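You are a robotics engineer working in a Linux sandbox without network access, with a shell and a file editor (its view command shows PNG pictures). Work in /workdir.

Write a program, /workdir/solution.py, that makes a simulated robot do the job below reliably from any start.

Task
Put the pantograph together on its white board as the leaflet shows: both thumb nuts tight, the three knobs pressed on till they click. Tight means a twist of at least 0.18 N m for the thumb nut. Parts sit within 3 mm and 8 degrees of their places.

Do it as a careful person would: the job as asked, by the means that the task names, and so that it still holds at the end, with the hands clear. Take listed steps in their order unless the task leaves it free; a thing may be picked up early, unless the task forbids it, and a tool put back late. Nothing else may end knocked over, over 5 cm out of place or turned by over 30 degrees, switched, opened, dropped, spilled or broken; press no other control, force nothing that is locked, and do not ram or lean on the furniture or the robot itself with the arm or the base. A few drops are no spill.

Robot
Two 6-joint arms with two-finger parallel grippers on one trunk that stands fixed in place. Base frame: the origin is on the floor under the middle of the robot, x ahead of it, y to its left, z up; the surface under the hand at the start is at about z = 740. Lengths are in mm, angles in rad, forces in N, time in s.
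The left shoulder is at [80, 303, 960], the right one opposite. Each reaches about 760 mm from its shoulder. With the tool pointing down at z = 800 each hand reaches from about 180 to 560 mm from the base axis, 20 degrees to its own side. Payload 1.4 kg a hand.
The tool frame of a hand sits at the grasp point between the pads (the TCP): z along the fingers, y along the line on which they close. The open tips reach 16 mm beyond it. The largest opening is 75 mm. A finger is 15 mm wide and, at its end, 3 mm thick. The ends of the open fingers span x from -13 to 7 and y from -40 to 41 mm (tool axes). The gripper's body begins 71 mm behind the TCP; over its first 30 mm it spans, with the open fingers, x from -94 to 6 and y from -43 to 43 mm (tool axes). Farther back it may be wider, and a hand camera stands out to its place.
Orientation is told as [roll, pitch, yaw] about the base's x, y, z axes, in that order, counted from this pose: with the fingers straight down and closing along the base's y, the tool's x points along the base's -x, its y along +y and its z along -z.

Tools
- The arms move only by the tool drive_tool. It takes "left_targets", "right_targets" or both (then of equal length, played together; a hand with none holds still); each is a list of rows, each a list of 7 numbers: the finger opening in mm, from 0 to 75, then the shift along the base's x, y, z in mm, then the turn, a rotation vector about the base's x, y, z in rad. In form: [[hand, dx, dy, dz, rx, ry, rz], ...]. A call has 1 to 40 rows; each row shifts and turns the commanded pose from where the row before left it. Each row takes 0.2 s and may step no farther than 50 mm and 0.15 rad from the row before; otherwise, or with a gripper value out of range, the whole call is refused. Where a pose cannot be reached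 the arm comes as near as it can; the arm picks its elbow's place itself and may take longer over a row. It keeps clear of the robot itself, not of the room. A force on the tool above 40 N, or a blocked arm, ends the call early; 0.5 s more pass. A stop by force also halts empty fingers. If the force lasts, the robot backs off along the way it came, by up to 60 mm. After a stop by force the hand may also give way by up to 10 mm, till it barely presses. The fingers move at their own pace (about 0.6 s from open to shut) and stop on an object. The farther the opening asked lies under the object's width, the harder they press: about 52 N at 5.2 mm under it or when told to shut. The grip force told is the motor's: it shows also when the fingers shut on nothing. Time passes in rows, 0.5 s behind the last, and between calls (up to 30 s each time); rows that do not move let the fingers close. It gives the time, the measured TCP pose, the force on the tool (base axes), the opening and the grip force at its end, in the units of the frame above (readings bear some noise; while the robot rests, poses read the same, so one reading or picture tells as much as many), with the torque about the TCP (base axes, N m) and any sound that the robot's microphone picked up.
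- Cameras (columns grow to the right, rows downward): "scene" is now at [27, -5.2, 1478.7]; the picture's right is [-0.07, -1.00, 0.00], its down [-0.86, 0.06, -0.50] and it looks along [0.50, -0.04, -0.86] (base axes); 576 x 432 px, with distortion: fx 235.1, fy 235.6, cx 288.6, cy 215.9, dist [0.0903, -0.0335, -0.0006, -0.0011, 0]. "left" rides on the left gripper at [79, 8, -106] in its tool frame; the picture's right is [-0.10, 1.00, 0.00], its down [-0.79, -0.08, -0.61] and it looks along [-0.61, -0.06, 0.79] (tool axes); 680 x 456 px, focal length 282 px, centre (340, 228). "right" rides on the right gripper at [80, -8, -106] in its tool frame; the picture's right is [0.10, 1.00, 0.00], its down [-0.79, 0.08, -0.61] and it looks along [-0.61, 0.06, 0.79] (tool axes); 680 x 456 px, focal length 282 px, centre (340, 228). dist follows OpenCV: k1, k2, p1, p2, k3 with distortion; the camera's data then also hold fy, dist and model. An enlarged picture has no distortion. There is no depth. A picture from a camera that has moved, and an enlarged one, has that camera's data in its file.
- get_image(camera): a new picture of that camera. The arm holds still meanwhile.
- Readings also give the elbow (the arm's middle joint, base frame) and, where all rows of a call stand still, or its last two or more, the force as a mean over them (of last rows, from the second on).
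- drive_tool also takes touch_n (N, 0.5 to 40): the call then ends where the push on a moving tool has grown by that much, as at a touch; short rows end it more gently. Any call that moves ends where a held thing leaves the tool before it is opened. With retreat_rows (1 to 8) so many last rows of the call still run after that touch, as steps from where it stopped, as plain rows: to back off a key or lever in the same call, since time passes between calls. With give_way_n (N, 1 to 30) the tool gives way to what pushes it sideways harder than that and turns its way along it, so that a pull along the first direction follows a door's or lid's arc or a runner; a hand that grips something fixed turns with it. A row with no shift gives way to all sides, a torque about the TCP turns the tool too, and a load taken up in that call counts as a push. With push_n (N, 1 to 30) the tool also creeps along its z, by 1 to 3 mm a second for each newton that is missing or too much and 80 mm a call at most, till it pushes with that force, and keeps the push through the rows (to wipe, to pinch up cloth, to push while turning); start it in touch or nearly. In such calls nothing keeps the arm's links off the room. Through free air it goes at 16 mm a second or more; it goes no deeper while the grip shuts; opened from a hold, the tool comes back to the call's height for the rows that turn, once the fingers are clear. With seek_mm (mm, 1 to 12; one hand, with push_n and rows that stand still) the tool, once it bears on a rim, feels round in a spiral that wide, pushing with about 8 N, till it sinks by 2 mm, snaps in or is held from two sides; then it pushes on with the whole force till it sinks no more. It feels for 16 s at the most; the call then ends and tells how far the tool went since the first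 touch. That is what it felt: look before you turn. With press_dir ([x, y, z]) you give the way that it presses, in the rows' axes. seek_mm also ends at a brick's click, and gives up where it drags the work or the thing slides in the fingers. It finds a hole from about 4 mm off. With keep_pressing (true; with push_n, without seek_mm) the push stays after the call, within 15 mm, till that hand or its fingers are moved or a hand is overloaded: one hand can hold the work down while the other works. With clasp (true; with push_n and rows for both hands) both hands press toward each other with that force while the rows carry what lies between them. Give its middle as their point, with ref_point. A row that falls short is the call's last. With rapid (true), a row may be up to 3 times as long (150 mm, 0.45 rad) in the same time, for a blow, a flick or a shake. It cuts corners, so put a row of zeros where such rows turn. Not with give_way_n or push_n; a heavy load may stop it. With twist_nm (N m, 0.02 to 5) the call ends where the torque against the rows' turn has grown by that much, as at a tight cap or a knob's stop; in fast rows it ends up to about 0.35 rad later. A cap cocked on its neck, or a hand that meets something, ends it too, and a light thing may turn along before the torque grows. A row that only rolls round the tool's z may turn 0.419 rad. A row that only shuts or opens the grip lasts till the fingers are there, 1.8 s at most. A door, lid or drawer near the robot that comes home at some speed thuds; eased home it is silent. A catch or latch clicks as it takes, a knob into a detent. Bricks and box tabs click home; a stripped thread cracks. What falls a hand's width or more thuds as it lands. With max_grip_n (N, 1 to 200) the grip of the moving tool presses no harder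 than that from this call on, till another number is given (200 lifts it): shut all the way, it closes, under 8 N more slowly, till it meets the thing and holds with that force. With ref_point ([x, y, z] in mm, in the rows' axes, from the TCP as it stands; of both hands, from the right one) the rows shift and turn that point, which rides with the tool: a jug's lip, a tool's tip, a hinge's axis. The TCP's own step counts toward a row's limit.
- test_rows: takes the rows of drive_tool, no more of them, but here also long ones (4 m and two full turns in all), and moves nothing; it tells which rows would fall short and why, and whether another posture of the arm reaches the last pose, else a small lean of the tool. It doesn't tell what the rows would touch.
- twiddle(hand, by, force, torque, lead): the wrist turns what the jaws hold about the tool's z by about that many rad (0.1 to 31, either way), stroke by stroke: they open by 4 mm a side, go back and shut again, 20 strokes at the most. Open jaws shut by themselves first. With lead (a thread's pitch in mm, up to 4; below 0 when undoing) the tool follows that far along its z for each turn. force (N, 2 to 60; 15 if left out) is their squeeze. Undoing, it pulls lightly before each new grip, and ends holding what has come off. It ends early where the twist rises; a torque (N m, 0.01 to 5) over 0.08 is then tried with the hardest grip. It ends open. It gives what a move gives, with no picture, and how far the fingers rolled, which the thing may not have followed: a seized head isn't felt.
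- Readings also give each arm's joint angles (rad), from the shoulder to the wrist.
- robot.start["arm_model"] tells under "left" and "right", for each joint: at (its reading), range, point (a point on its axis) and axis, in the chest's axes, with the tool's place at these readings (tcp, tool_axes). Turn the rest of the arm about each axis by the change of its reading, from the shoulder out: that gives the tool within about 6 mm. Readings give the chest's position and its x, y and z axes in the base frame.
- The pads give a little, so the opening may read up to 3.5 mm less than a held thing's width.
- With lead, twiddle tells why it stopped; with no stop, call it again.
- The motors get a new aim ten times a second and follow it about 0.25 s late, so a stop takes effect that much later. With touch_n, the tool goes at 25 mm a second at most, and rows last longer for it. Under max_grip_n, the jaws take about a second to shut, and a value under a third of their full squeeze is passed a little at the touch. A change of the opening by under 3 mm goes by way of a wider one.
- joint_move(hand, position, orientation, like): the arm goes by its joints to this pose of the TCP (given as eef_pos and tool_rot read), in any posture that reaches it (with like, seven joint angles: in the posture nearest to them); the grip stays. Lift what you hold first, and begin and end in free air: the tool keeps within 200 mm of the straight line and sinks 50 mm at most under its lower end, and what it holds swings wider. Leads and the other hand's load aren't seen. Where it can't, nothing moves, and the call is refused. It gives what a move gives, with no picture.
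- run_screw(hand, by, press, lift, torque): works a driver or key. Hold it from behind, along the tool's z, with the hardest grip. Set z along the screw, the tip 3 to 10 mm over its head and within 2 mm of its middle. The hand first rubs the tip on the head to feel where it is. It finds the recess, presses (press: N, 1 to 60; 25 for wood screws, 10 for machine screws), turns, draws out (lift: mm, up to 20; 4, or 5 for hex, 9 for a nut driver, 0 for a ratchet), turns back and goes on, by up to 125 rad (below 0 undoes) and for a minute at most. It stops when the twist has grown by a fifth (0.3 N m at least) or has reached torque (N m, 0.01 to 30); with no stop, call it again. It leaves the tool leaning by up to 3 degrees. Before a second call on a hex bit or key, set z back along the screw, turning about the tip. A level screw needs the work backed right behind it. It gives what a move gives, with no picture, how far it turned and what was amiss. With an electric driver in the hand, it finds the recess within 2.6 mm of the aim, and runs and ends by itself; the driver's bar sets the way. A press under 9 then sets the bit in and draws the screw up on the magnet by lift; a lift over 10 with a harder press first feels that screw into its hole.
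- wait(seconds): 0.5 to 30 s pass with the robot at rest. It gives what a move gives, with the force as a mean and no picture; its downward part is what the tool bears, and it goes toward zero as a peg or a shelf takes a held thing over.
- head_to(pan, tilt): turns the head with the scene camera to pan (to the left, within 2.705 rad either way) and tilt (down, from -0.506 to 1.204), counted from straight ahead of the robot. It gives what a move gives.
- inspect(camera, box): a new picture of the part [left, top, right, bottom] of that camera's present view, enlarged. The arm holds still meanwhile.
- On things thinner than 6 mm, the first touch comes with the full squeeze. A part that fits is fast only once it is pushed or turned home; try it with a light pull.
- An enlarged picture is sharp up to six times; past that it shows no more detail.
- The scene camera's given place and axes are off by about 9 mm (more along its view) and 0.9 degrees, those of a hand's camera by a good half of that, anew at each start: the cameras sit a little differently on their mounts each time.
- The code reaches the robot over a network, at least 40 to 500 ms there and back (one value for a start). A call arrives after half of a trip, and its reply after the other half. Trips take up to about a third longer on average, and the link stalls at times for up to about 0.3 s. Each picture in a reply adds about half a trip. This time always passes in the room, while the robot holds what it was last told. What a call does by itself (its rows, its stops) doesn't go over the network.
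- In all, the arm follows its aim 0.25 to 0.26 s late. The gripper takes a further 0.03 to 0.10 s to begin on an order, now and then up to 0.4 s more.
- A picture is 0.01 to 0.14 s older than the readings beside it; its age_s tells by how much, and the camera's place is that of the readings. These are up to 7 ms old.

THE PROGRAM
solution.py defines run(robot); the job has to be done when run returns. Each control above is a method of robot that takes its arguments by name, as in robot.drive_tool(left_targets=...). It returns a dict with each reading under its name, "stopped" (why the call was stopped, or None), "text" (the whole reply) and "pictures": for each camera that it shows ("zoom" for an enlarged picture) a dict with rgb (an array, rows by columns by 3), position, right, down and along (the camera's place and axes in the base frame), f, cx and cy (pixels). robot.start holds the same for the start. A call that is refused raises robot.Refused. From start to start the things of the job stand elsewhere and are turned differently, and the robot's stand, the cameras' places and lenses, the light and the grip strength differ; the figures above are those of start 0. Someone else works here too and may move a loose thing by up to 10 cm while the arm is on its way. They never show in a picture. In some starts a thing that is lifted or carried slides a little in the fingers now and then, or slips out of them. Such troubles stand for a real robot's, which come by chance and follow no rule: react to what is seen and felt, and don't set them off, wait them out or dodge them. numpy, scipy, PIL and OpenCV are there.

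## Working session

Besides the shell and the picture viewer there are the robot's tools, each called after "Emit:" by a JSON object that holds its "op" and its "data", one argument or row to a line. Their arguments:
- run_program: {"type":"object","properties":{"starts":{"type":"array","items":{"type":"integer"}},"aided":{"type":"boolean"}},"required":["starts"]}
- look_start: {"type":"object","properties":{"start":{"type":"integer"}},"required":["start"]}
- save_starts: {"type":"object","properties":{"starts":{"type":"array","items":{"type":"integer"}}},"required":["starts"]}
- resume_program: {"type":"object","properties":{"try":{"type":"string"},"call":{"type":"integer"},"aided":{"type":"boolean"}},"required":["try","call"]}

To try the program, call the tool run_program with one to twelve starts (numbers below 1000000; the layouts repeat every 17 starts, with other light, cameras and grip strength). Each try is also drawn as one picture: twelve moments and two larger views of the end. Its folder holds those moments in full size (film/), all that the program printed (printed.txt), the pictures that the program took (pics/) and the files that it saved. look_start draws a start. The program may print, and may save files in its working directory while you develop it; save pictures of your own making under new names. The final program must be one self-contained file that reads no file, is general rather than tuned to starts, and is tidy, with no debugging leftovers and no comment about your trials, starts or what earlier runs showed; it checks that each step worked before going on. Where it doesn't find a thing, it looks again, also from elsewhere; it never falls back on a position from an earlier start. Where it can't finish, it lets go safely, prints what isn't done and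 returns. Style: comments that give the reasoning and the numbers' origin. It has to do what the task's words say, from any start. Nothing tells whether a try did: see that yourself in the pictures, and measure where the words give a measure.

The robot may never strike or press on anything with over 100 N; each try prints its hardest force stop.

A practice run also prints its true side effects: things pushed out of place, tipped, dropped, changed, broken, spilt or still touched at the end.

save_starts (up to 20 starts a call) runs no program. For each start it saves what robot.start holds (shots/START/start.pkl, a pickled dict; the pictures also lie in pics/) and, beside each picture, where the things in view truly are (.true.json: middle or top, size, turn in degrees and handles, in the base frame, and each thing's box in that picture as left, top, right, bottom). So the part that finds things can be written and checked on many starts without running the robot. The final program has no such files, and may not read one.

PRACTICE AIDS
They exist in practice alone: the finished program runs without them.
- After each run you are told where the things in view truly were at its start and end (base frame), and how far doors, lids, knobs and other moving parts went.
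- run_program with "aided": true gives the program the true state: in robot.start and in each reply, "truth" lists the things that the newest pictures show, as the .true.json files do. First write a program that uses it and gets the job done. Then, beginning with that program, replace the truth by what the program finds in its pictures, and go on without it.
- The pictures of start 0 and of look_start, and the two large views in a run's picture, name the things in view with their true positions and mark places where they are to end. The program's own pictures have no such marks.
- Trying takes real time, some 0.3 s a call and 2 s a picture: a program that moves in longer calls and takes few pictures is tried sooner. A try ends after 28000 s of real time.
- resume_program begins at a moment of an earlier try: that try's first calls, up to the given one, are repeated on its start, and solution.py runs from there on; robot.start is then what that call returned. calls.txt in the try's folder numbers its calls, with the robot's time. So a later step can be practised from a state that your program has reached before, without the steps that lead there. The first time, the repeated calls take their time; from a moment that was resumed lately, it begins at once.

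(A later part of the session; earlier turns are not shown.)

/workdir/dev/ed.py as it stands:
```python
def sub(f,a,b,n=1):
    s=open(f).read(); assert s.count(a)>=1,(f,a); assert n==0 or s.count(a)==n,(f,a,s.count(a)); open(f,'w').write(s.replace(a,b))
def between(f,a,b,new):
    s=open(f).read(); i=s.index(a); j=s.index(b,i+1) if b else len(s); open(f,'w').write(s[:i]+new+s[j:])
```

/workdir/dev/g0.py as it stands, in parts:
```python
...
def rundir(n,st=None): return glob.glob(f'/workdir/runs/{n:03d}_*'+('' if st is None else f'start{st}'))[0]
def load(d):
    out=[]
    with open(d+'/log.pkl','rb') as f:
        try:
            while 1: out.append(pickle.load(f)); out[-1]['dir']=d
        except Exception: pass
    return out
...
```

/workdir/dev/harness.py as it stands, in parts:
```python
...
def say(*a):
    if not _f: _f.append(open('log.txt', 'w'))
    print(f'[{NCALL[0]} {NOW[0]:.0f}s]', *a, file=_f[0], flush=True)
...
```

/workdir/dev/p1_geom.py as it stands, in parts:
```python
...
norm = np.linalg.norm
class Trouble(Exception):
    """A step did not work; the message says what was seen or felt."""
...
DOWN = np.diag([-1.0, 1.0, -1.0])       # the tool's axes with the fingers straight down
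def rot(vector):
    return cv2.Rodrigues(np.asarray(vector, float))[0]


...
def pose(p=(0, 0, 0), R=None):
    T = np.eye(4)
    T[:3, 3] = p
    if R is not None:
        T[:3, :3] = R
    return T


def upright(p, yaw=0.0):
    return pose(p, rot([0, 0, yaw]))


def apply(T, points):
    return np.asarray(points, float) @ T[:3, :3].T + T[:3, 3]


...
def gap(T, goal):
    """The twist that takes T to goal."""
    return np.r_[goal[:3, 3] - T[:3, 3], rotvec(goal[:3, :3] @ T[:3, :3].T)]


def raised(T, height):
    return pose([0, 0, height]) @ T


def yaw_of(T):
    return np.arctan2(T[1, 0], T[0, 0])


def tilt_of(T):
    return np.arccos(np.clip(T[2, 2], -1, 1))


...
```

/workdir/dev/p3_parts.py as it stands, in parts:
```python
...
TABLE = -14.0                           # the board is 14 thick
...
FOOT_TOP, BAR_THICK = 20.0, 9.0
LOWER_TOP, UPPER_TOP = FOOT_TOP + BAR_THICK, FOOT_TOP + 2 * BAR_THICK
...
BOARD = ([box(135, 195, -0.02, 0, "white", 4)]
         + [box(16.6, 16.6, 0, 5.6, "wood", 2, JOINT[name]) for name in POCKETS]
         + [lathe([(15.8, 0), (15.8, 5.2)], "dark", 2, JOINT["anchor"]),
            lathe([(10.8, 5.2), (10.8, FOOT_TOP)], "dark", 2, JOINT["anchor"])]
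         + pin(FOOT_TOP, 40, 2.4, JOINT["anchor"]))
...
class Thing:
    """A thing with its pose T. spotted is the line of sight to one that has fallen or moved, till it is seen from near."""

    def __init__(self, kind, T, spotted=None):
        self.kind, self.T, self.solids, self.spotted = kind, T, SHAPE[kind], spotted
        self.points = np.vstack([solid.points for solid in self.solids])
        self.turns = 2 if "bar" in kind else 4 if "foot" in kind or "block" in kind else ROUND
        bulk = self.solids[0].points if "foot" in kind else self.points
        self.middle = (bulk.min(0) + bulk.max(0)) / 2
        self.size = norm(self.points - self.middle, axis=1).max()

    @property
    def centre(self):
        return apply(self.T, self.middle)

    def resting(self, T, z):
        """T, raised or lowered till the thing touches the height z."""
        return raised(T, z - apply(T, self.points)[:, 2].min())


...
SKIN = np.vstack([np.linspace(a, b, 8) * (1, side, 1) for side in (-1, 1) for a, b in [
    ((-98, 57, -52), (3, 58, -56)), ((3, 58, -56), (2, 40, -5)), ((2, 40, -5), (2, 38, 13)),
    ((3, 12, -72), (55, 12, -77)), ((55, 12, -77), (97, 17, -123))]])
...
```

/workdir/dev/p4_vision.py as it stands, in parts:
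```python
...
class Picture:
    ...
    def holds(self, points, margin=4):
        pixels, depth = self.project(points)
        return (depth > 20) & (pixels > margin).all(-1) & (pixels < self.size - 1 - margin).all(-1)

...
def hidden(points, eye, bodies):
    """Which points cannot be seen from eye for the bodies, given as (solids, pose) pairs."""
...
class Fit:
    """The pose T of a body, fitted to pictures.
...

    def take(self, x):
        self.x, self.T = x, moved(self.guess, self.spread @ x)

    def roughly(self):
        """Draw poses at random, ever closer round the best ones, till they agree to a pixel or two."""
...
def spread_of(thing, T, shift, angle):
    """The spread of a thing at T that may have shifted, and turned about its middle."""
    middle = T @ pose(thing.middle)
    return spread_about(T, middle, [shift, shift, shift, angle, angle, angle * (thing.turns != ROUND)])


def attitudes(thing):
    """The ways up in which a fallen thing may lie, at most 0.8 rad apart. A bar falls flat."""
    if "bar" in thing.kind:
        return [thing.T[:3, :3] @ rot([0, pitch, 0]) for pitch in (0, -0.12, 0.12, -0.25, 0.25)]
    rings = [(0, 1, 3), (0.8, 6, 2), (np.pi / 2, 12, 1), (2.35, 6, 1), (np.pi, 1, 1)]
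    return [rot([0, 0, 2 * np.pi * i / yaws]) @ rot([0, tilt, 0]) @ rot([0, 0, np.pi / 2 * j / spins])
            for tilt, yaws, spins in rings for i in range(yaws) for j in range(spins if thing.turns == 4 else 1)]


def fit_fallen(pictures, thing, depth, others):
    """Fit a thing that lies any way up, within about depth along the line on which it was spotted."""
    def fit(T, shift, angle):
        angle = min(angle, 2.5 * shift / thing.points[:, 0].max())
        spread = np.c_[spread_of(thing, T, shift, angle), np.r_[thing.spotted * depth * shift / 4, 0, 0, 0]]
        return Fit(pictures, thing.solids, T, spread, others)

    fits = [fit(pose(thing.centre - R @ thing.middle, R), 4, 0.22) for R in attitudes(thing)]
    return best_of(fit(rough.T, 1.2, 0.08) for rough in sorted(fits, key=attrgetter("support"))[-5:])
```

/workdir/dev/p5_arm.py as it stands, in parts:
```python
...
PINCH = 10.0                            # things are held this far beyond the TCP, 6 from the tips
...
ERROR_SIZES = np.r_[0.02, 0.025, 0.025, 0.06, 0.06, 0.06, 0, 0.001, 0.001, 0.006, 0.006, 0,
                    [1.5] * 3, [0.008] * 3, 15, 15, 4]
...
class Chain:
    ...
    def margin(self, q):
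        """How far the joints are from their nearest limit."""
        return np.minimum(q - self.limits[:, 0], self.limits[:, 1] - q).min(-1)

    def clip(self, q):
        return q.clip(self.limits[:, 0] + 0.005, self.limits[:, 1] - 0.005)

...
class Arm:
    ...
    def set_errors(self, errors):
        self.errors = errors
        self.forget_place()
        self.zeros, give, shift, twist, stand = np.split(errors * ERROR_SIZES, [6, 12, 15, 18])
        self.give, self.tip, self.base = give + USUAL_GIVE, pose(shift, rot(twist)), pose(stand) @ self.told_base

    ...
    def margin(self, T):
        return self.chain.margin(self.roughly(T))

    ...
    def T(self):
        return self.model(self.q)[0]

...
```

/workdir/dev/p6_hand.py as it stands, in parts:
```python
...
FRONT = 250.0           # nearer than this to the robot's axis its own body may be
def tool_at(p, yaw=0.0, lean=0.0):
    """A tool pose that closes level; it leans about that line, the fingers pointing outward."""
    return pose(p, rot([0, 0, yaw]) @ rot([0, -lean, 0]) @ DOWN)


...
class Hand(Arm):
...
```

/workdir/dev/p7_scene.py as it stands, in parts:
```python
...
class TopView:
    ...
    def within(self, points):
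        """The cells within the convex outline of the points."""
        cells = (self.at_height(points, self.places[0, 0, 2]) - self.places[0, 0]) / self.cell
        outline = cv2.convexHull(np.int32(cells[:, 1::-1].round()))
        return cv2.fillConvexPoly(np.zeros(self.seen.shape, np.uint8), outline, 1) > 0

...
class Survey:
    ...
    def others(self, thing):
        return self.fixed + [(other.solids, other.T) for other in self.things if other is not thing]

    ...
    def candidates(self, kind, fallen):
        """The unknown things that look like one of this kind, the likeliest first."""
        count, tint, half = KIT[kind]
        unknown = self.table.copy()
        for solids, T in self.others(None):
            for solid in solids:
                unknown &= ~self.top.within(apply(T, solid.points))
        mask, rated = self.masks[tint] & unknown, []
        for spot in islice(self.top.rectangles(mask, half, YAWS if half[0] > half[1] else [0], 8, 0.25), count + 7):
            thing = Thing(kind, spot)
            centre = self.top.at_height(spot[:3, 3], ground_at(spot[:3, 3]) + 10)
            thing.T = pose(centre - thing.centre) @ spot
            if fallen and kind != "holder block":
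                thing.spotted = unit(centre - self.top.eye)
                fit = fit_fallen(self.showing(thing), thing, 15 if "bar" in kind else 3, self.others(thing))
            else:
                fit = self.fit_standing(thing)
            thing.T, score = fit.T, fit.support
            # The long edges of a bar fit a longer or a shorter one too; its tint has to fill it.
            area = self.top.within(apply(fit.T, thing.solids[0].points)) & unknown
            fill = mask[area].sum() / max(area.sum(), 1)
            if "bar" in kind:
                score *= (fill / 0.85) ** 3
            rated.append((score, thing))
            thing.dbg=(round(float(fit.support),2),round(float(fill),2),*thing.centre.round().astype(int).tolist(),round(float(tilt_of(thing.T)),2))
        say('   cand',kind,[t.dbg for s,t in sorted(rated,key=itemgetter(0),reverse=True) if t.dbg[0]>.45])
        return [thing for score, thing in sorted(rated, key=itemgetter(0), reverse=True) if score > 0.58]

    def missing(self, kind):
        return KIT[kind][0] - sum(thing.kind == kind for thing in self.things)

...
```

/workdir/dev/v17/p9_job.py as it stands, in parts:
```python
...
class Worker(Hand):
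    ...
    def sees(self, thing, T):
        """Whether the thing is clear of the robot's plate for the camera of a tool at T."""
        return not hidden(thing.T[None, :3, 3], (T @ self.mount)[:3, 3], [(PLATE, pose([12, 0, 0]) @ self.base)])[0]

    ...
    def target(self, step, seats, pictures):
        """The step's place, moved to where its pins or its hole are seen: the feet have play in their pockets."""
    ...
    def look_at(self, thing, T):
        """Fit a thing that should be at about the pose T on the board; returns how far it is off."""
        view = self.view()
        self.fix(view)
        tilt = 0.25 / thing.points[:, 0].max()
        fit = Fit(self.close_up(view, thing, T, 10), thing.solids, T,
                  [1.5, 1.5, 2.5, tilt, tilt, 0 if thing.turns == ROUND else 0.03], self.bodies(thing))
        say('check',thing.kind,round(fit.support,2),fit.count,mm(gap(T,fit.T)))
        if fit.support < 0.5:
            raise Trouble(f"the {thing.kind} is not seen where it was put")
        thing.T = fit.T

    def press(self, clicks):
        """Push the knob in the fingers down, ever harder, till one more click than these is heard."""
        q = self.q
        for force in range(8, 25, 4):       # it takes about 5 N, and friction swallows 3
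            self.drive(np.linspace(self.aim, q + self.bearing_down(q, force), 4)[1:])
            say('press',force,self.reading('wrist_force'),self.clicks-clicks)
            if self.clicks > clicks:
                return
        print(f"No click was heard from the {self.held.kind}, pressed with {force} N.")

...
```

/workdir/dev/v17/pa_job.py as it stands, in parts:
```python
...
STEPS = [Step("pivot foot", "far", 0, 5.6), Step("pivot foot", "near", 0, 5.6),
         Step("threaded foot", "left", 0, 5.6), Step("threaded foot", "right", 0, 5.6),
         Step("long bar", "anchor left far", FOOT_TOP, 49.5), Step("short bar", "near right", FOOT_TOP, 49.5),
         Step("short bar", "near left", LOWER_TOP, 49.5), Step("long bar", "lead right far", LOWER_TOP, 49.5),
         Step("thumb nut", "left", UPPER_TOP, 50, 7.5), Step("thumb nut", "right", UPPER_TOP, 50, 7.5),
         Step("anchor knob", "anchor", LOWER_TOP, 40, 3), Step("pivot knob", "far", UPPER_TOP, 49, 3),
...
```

```bash
cd /workdir/dev; python3 - <<'E'
from ed import *
f='p4_vision.py'
sub(f,'''    def take(self, x):''','''    @property
    def evidence(self):
        """Edges found less edges missed. Unlike support, this does not favour a pose that hides much."""
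        return self.count * (2 * self.support - 1)

    def take(self, x):''')
between(f,'def attitudes(',None,'''def attitudes(thing):
    """The ways up in which a fallen thing may come to rest. A bar falls flat, maybe on something."""
    if "bar" in thing.kind:
        return [rot([0, 0, yaw_of(thing.T)]) @ rot([0, pitch, 0]) for pitch in (0, -0.12, 0.12, -0.25, 0.25)]
    lying = [rot([0, 0, yaw]) @ rot([0, 1.65, 0]) for yaw in np.radians(np.arange(0, 360, 30))]
    if "foot" in thing.kind:
        return lying + [rot([0, 0, yaw]) for yaw in (-0.52, 0, 0.52)]
    return lying + [np.eye(3), DOWN]


def fit_fallen(pictures, thing, depth, others):
    """Fit a thing that lies any way up, within about depth along the line on which it was spotted."""
    def fit(T, shift, angle):
        angle = min(angle, 2.5 * shift / thing.points[:, 0].max())
        spread = np.c_[spread_of(thing, T, shift, angle), np.r_[thing.spotted * depth * shift / 4, 0, 0, 0]]
        return Fit(pictures, thing.solids, T, spread, others)

    evidence = attrgetter("evidence")
    fits = [fit(pose(thing.centre - R @ thing.middle, R), 4, 0.22) for R in attitudes(thing)]
    return max((fit(rough.T, 1.2, 0.08) for rough in sorted(fits, key=evidence)[-4:]), key=evidence)


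''')
f='p7_scene.py'
between(f,'            thing.T, score = fit.T','    def missing','''            thing.T = fit.T
            # The long edges of a bar fit a longer one too; so the tint also has to fill the shape.
            area = self.top.within(apply(fit.T, thing.solids[0].points)) & unknown
            fill = mask[area].sum() / max(area.sum(), 1)
            thing.dbg=(round(float(fit.support),2),round(float(fill),2),round(fit.evidence),*thing.centre.round().astype(int).tolist(),round(float(tilt_of(thing.T)),2))
            if fit.support > 0.55 and fill > (0.85 if "bar" in kind else 0.25):
                rated.append((fit.evidence * fill, thing))
        say('   cand',kind,[t.dbg for s,t in sorted(rated,key=itemgetter(0),reverse=True)][:3])
        return [thing for _, thing in sorted(rated, key=itemgetter(0), reverse=True)]

''')
E
cat > p8_plan.py <<'E'
# ---------------------------------------------------------------------------------------------
# Choosing hands and grasps
# ---------------------------------------------------------------------------------------------

# For each kind: its width where it is held, and the height of the fingertips above its bottom.
HOLD = {"pivot foot": (8, 24), "threaded foot": (8, 24), "long bar": (20, 1), "short bar": (20, 1),
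        "thumb nut": (27, 3.5), "pivot knob": (20, 4), "anchor knob": (27, 4), "lead holder": (16, 42),
        "ring weight": (26, 1.5)}
GAPE = 16.0             # the fingers open this much wider than the thing
EASY_LEAN = 0.22        # the wrist is then right above the fingertips, and a push does not bend it
LEANS = EASY_LEAN + 0.075 * np.arange(-44, 40)          # all the way round, for things that have fallen over
DETOUR = 1.2            # the cost of setting a thing down on the way, in the units of Planner.costs


def gripper_points(width):
    """Points a few mm apart on the fingers, the palm and (4 mm off it) the camera, in the tool's frame."""
    points = [(x, side * (width / 2 + t), z) for z in np.arange(16, -60, -4.0) for side in (-1, 1)
              for x in np.linspace(min(6, 20.5 - z), -6 - 0.87 * (16 - z), 4 + int(16 - z) // 8)
              for t in (0, np.interp(-z, [-16, 18, 63], [2, 9, 30]))]
    points += [(x, y, -59) for x in np.linspace(-95, 9, 12) for y in np.linspace(-56, 56, 13)]
    points += [(x, y, z) for x, z in [(65, -112), (78, -102), (92, -92), (102, -104), (111, -117)]
               for y in range(-25, 26, 10)]
    return np.array(points)


def grasps(thing):
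    """Poses of the tool in the thing's frame, as an array [lean, yaw, turn in which it looks the same]."""
    yaws = np.radians(np.arange(0, 90, 10)) if thing.turns == 4 else [0]
    # A long bar is held just behind its middle hole, which the camera then sees.
    shift = {"long bar": 26, "short bar": -8}.get(thing.kind, 0)
    slants = np.minimum(abs(LEANS), 1.8)
    heights = HOLD[thing.kind][1] + 6 * np.cos(slants) + 5 * np.sin(slants)
    poses = [[tool_at([shift, 0, z], yaw, lean) @ pose([1, 0, -PINCH]) for yaw in yaws] for lean, z in zip(LEANS, heights)]
    turns = [upright([0, 0, 0], 2 * np.pi * k / thing.turns) for k in range(thing.turns)]
    return np.array(turns) @ np.array(poses)[:, :, None]


def slant_of(tools):
    """How far tool poses are from the easy lean."""
    return abs(np.arcsin(tools[..., 2, 0].clip(-1, 1)) + EASY_LEAN)


def stops_for(thing, target):
    """Places on the board where a thing may be set down, to be taken with another grasp or hand."""
    if "bar" in thing.kind:     # through the middle; an upper bar lies across the lower ones there
        z = LOWER_TOP if target[2, 3] > FOOT_TOP else 0
        return [upright([6 - 0.77 * s, 0.64 * s, z], yaw_of(target)) for s in (0, 13, 26)]
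    ways_up = [] if thing.kind == "lead holder" else [np.eye(3)]
    if tilt_of(thing.T) > 0.5:
        ways_up += [rot([0, 0, k * np.pi / 2]) @ rot([0, np.pi / 2, 0]) for k in range(4)]
    return [thing.resting(pose([x, y, 0] - R @ thing.middle, R), 0)
            for x in (-105, 6, 105) for y in (-160, -80, 0, 80, 160) for R in ways_up]


class Planner:
    """Rates the grasps of one thing among the others."""
    CELL, CORNER, CELLS = 2.0, np.array([-500, -800]), (550, 800)
    TIGHT = {2: np.inf, 4: 1.2, 7: 0.5, 11: 0.25}           # the cost of coming nearer than so many mm

    def __init__(self, thing, things):
        self.thing, self.grasps = thing, grasps(thing)
        # Beyond these leans the gripper would meet the very thing that it holds.
        low, high = {2: (-0.45, 0.9), 4: (-1.0, 1.8)}.get(thing.turns, (-np.inf, np.inf))
        self.possible = ((LEANS > low) & (LEANS < high))[:, None, None]
        self.points = gripper_points(HOLD[thing.kind][0] + GAPE)
        self.others = [(other.solids, other.T) for other in things if other is not thing]
        # All moves near things are straight up or down, so a map of heights tells what is free.
        heights = np.full(self.CELLS, TABLE, np.float32)
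        pieces = [apply(T, solid.points) for solids, T in self.others + [(BOARD, np.eye(4))] for solid in solids]
        for points in sorted(pieces, key=lambda points: points[:, 2].max()):
            cv2.fillConvexPoly(heights, cv2.convexHull(np.int32(self.cells(points))[::-1].T.copy()), points[:, 2].max())
        self.widened = {r: cv2.dilate(heights, cv2.getStructuringElement(cv2.MORPH_ELLIPSE, (r | 1, r | 1)))
                        for r in self.TIGHT}

    def cells(self, points):
        cells = ((points[..., :2] - self.CORNER) / self.CELL).round().astype(int).clip(0, np.array(self.CELLS) - 1)
        return cells[..., 0], cells[..., 1]

    def crowding(self, points):
        """The cost of the nearest approach of each set of points to the other things."""
        cells = self.cells(points)
        return sum(np.where((points[..., 2] < self.widened[r][cells] - 1).any(-1), cost, 0)
                   for r, cost in self.TIGHT.items())

    def gripper_crowding(self, tools):
        return self.crowding(self.points @ tools[:, :3, :3].transpose(0, 2, 1) + tools[:, None, :3, 3])

    def costs(self, hand, T):
        """For each grasp, how awkward it is for the hand with the thing at T."""
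        tools = T @ self.grasps
        able = self.possible & (tools[..., 2, 2] < -0.45) & (abs(tools[..., 2, 1]) < 0.35)
        costs, tools = np.full(able.shape, np.inf), tools[able]
        q = hand.roughly(tools)
        reached = (np.minimum(hand.chain.margin(q), hand.margin(raised(tools, 45))) > 0.02) & (abs(q[:, 5]) < 1.9)
        able[able], tools, q = reached, tools[reached], q[reached]
        # A stretched elbow is shaky, and the calibration holds best with the wrist near its middle.
        cost = 2.5 * np.maximum(1 - q[:, 2], 0) + 0.1 * q[:, 5] ** 2 + 0.5 * (q[:, 4] - np.pi / 2) ** 2
        cost += 0.5 * slant_of(tools) + 3 * abs(tools[:, 2, 1]) + self.gripper_crowding(tools)
        cost += 1.5 * hidden((tools @ hand.mount)[:, :3, 3], apply(T, self.thing.middle) + [0, 0, 5], self.others)
        near_body = (tools[:, 0] @ np.c_[SKIN, np.ones(len(SKIN))].T).min(1) - hand.base[0, 3] < FRONT
        for i in np.flatnonzero(near_body & (cost < np.inf)):
            room = hand.chain.room(q[i])
            cost[i] += max(15 / room - 0.3, 0) if room > 7 else np.inf
        costs[able] = cost
        return costs

    def plan(self, hands, target, whim):
        """The next carry on the best way to target: hand, grasp to take the thing with, grasp to leave it with, where.

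        whim adds that much chance to the costs, so that what has failed is not tried again and again.
        """
        def costs(T):
            return np.array([self.costs(hand, T) for hand in hands])

        starts = costs(self.thing.T)
        starts += whim * np.random.default_rng(int(100 * whim)).random((*starts.shape[:2], 1, 1))
        # At a great lean the camera looks along the board and can't tell how far away the pins are.
        slant = slant_of(target @ self.grasps)
        options = [(costs(target) + 0.5 * slant + 6 * np.maximum(slant - 0.25, 0), target, 0)]
        onward = options[0][0].min(-1)
        if not (starts.min(-1) + onward).min() < starts.min() + onward.min() + DETOUR:
            stops = [(costs(stop), stop) for stop in stops_for(self.thing, target)
                     if self.crowding(apply(stop, self.thing.points)) == 0]
            # A small thing may be left tilted by some steps of LEANS: a foot tips over only beyond 0.48 rad.
            tilts = [0] if "bar" in self.thing.kind else range(-4, 5)
            for _ in range(3):
                options[1:] = [(np.roll(cost, -k, 1) + 0.25 * abs(k) + DETOUR + (cost.min(-1) + onward).min(), stop, k)
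                               for cost, stop in stops for k in tilts]
                onward = np.min([option[0].min(-1) for option in options], 0)
        total = starts.min(-1) + onward
        if total.min() == np.inf:
            raise Trouble(f"no hand can get at the {self.thing.kind}")
        hand, lean, yaw = best = np.unravel_index(total.argmin(), total.shape)
        ends, place, k = min(options, key=lambda option: option[0][best].min())
        self.dbg=round(float(total.min()),1),round(float(LEANS[lean]),2),k
        return (hands[hand], self.grasps[lean, yaw, starts[best].argmin()],
                self.grasps[(lean + k) % len(LEANS), yaw, ends[best].argmin()], place)


E
cat > pl.py <<'E'
from g0 import *
import g0,time
g0.say=lambda *a:0
class R: pass
def state(n,st,i):
    s=pickle.load(open(rundir(n,st)+f'/state{i}.pkl','rb')); r=R(); r.start=s['start']; things=[Thing(k,T) for k,T,*_ in s['things']]; hands=[]
    for side,d in zip(('left','right'),s['hands']):
        h=Hand(r,side,things); h.told_base=d['told_base']; h.mount=d['mount']; h.set_errors(d['errors']); hands.append(h)
    return things,hands,[p for k,T,p,*_ in s['things']]
def route(th,things,hands,T):
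    out=[]; T0=th.T
    for _ in range(5):
        P=Planner(th,things)
        try: h,a,b,pl=P.plan(hands,T,0)
        except Trouble: out.append('NONE'); break
        out.append(f"{P.dbg[0] if not out else ''}{h.side[0]}{-np.arcsin((th.T@a)[2,0]):+.1f}{-np.arcsin((pl@b)[2,0]):+.1f}"+(f"k{P.dbg[2]}" if P.dbg[2] else '')+('L' if tilt_of(pl)>1 else ''))
        if pl is T: break
        th.T=pl
    th.T=T0; return '>'.join(out)
E
cat > t.py <<'E'
from pl import *
for st in map(int,sys.argv[1:]):
    things,hands,pl=state(17,st,0); used=[]; o=[]; t=time.time()
    for s in STEPS:
        c=[x for x in things if x.kind==s.kind and x not in used]
        if not c: continue
        th=min(c,key=lambda x:norm(x.centre-s.T[:3,3])); r=route(th,things,hands,s.T); th.T=s.T; used.append(th)
        if '>' in r or 'NONE' in r or float(r.split('l')[0].split('r')[0])>2.2: o.append(s.kind.split()[1]+':'+r)
    print(st,round(time.time()-t),*o)
E
(python3 t.py 0 1 5 6 7 8 > /tmp/o1 2>&1 & python3 t.py 9 10 11 12 14 16 > /tmp/o2 2>&1; wait); cat /tmp/o1 /tmp/o2 | cut -c1-330
```

```text
0 2 bar:3.4l+0.1+0.1>r+0.2+0.2
1 3 foot:2.1r+0.2+0.2>l+0.5+0.5 foot:1.2r+0.2+0.2>l+0.2+0.2 bar:4.2l+0.3+0.3>r+0.5+0.5 nut:2.2r+0.7+0.6k-2>l+0.2+0.2 knob:1.2r+0.2+0.2>l+0.2+0.2 knob:NONE
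5 2 bar:3.1l+0.2+0.2>r+0.4+0.4
6 1 bar:2.8l-0.0-0.0
7 4 foot:1.2r+0.2+0.2>l+0.2+0.2
8 3 bar:3.2l-0.0-0.0>r+0.2+0.2
9 5 foot:2.2r-0.5-0.5>r+0.2+0.2 knob:2.5r-0.5-0.5>r+0.2+0.2
10 3 bar:2.5l+0.1+0.1 knob:1.9r+0.9+0.9>r+0.2+0.2 weight:3.5r+0.9+0.9>r+0.2+0.2
11 4 foot:2.5r-0.6-0.6>l+0.2+0.2
12 4 knob:2.3r-0.5-0.5>r+0.2+0.2
14 6 foot:2.4r-0.5-0.5>r+0.2+0.2 bar:2.9l+0.2+0.2>r+0.2+0.2 nut:2.2r-0.6-0.6>r+0.2+0.2
16 5 foot:1.4r+0.2+0.2>l+0.4+0.4 nut:1.2r+0.2+0.2>l+0.2+0.2 nut:3.0r+0.9+0.6k-4>r+0.2+0.2 knob:1.2r+0.2+0.2>l+0.2+0.2 weight:3.3r+0.7+0.7>r+0.2+0.2
```

```bash
cd /workdir/dev; cat > t.py <<'E'
from pl import *
np.set_printoptions(precision=2)
things,hands,pl=state(17,1,10)
th=[t for t in things if t.kind=='pivot knob' and t.T[0,3]>150][0]; P=Planner(th,things); print(th.T[:3,3],hands[0].chain.limits.T,hands[0].chain.bend,hands[0].chain.at)
for h in hands:
    print(h.side,h.zeros,h.base[:3,3])
    for i in range(50,57):
        tools=th.T@P.grasps[i,0]; q=h.roughly(tools); m=h.chain.margin(q); j=m.argmax(); c=P.gripper_crowding(tools)
        print('  ',round(LEANS[i],2),round(m[j],2),round(float(h.margin(raised(tools[j],45))),2),q[j],c[[(j+k)%36 for k in (-2,-1,0,1,2)]])
E
python3 t.py
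```

```text
[170.16 -41.59 -14.18] [[-2.58 -1.54  0.54 -1.54  0.03 -2.06]
 [ 3.02  2.06  3.05  1.54  3.11  2.06]] 1.5699584884667999 [-0.44  0.1   1.81  1.23  1.57 -0.44]
left [ 0.01 -0.   -0.01  0.07 -0.01  0.03] [-478.67  -38.27 -755.93]
   0.67 -0.29 -0.29 [0.53 1.53 0.25 0.71 1.9  0.4 ] [inf inf inf inf inf]
   0.74 0.02 -0.06 [ 0.47  1.41  0.56  0.38  1.55 -0.07] [inf inf inf inf inf]
   0.82 0.3 0.27 [ 0.47  1.29  0.84  0.14  1.54 -0.07] [inf inf inf inf inf]
   0.89 0.47 0.46 [ 0.47  1.23  1.01 -0.05  1.54 -0.07] [inf inf inf inf inf]
   0.97 0.6 0.6 [ 0.47  1.2   1.14 -0.22  1.53 -0.06] [inf inf inf inf inf]
   1.04 0.7 0.72 [ 0.47  1.18  1.24 -0.38  1.53 -0.06] [inf inf inf inf inf]
   1.12 0.78 0.81 [ 0.47  1.18  1.32 -0.53  1.53 -0.06] [inf inf inf inf inf]
right [-0.03  0.   -0.02 -0.04 -0.04  0.07] [-517.68  -48.14 -754.37]
   0.67 -0.28 -0.28 [0.52 1.54 0.26 0.8  1.92 0.34] [inf inf inf inf inf]
   0.74 -0.28 -0.28 [0.53 1.56 0.26 0.71 1.95 0.33] [inf inf inf inf inf]
   0.82 -0.28 -0.28 [0.54 1.58 0.26 0.62 1.99 0.31] [inf inf inf inf inf]
   0.89 0.09 0.08 [ 0.46  1.43  0.63  0.25  1.55 -0.12] [inf inf inf inf inf]
   0.97 0.31 0.32 [ 0.45  1.35  0.85  0.04  1.54 -0.12] [inf inf inf inf inf]
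   1.04 0.44 0.47 [ 0.45  1.31  0.98 -0.13  1.54 -0.11] [inf inf inf inf inf]
   1.12 0.55 0.58 [ 0.45  1.3   1.09 -0.3   1.53 -0.11] [inf inf inf inf inf]
```

```bash
cd /workdir/dev; cat > t.py <<'E'
from pl import *
np.set_printoptions(precision=0)
for st in (0,1,5,6,7,8,10,12,14,16):
    L=load(rundir(17,st)); b=[t for e in L if e['what']=='call' for t in e['r'].get('truth') or [] if 'board' in t['name']][0]['centre']
    o=[]
    for side in ('left','right'):
        e=[e for e in L if e['what']=='learn' and e['side']==side][-1]; x=e['errors']*ERROR_SIZES
        o.append(f"{x[:6]*1e3} B{e['base'][:3,3]+x[18:]+[b[0],b[1],754]}")
    S=[e for e in L if e['what']=='fit' and e['by']=='sight' and e['spread'][0]==6 and e['guess'][1,3]<-150]
    S.sort(key=lambda e:norm(e['guess'][:2,3]+b[:2]-[80,-303]))
    print(st,'told',e['base'][:2,3]+b[:2],*o,*[(round(norm(e['guess'][:2,3]+b[:2]-[80,-303])),gap(e['guess'],e['T'])[:3].round().astype(int).tolist()) for e in (S[0],S[-1])])
E
python3 t.py | sed 's/\. / /g; s/\.\]/]/g; s/  */ /g'
```

```text
0 told [-12 -4] [ 3 -2 -9 53 77 -29] B[ 6 -2 -2] [12 -3 -2 75 -7 54] B[21 -3 -2] (278, [-1, -3, 1]) (407, [0, -2, 1])
1 told [8 2] [ 15 -13 -14 78 -7 32] B[20 2 -6] [-28 1 -21 -44 -36 71] B[-21 -8 -0] (288, [-4, -2, -3]) (596, [-4, -4, -5])
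5 told [-13 4] [-21 -12 -7 -64 -16 57] B[-19 2 0] [ 15 -10 -10 15 40 -18] B[ 4 4 -2] (237, [-2, -4, -1]) (605, [-3, -3, -1])
6 told [ 1 -15] [-19 -21 1 -14 -14 12] B[-5 1 1] [ 6 -11 -6 -2 3 -37] B[ 2 3 -1] (229, [0, -1, 2]) (574, [-3, 0, -4])
7 told [-20 -11] [-20 -8 -1 31 -33 -73] B[ 4 2 -1] [ 8 -6 -8 -96 17 -31] B[-22 4 2] (150, [-5, -4, 2]) (561, [0, -4, -5])
8 told [12 7] [ -5 -21 24 54 -6 23] B[18 6 1] [ -2 -7 -7 77 -14 -16] B[16 0 -7] (176, [-6, -1, -3]) (479, [-4, -2, -4])
10 told [2 0] [ 15 -20 -0 14 19 17] B[ 8 -0 -0] [ -6 -12 -1 -34 31 -35] B[-9 4 1] (280, [-3, 0, -1]) (638, [-3, 0, -3])
12 told [-8 -6] [ -8 -16 4 6 -34 8] B[4 5 0] [ -6 -14 5 -36 -1 -8] B[-7 1 1] (133, [-1, 0, -2]) (434, [-3, -2, -2])
14 told [-13 -11] [ 13 -15 -1 19 50 46] B[ 5 -2 -1] [-13 -3 -0 -10 -23 -15] B[-2 -2 1] (166, [-1, -2, 2]) (334, [-4, -1, -1])
16 told [-2 15] [ 12 -18 2 -10 10 10] B[ 2 -2 0] [-16 -7 -4 45 3 -38] B[ 7 0 -2] (237, [0, -1, -2]) (665, [-4, -3, -5])
```

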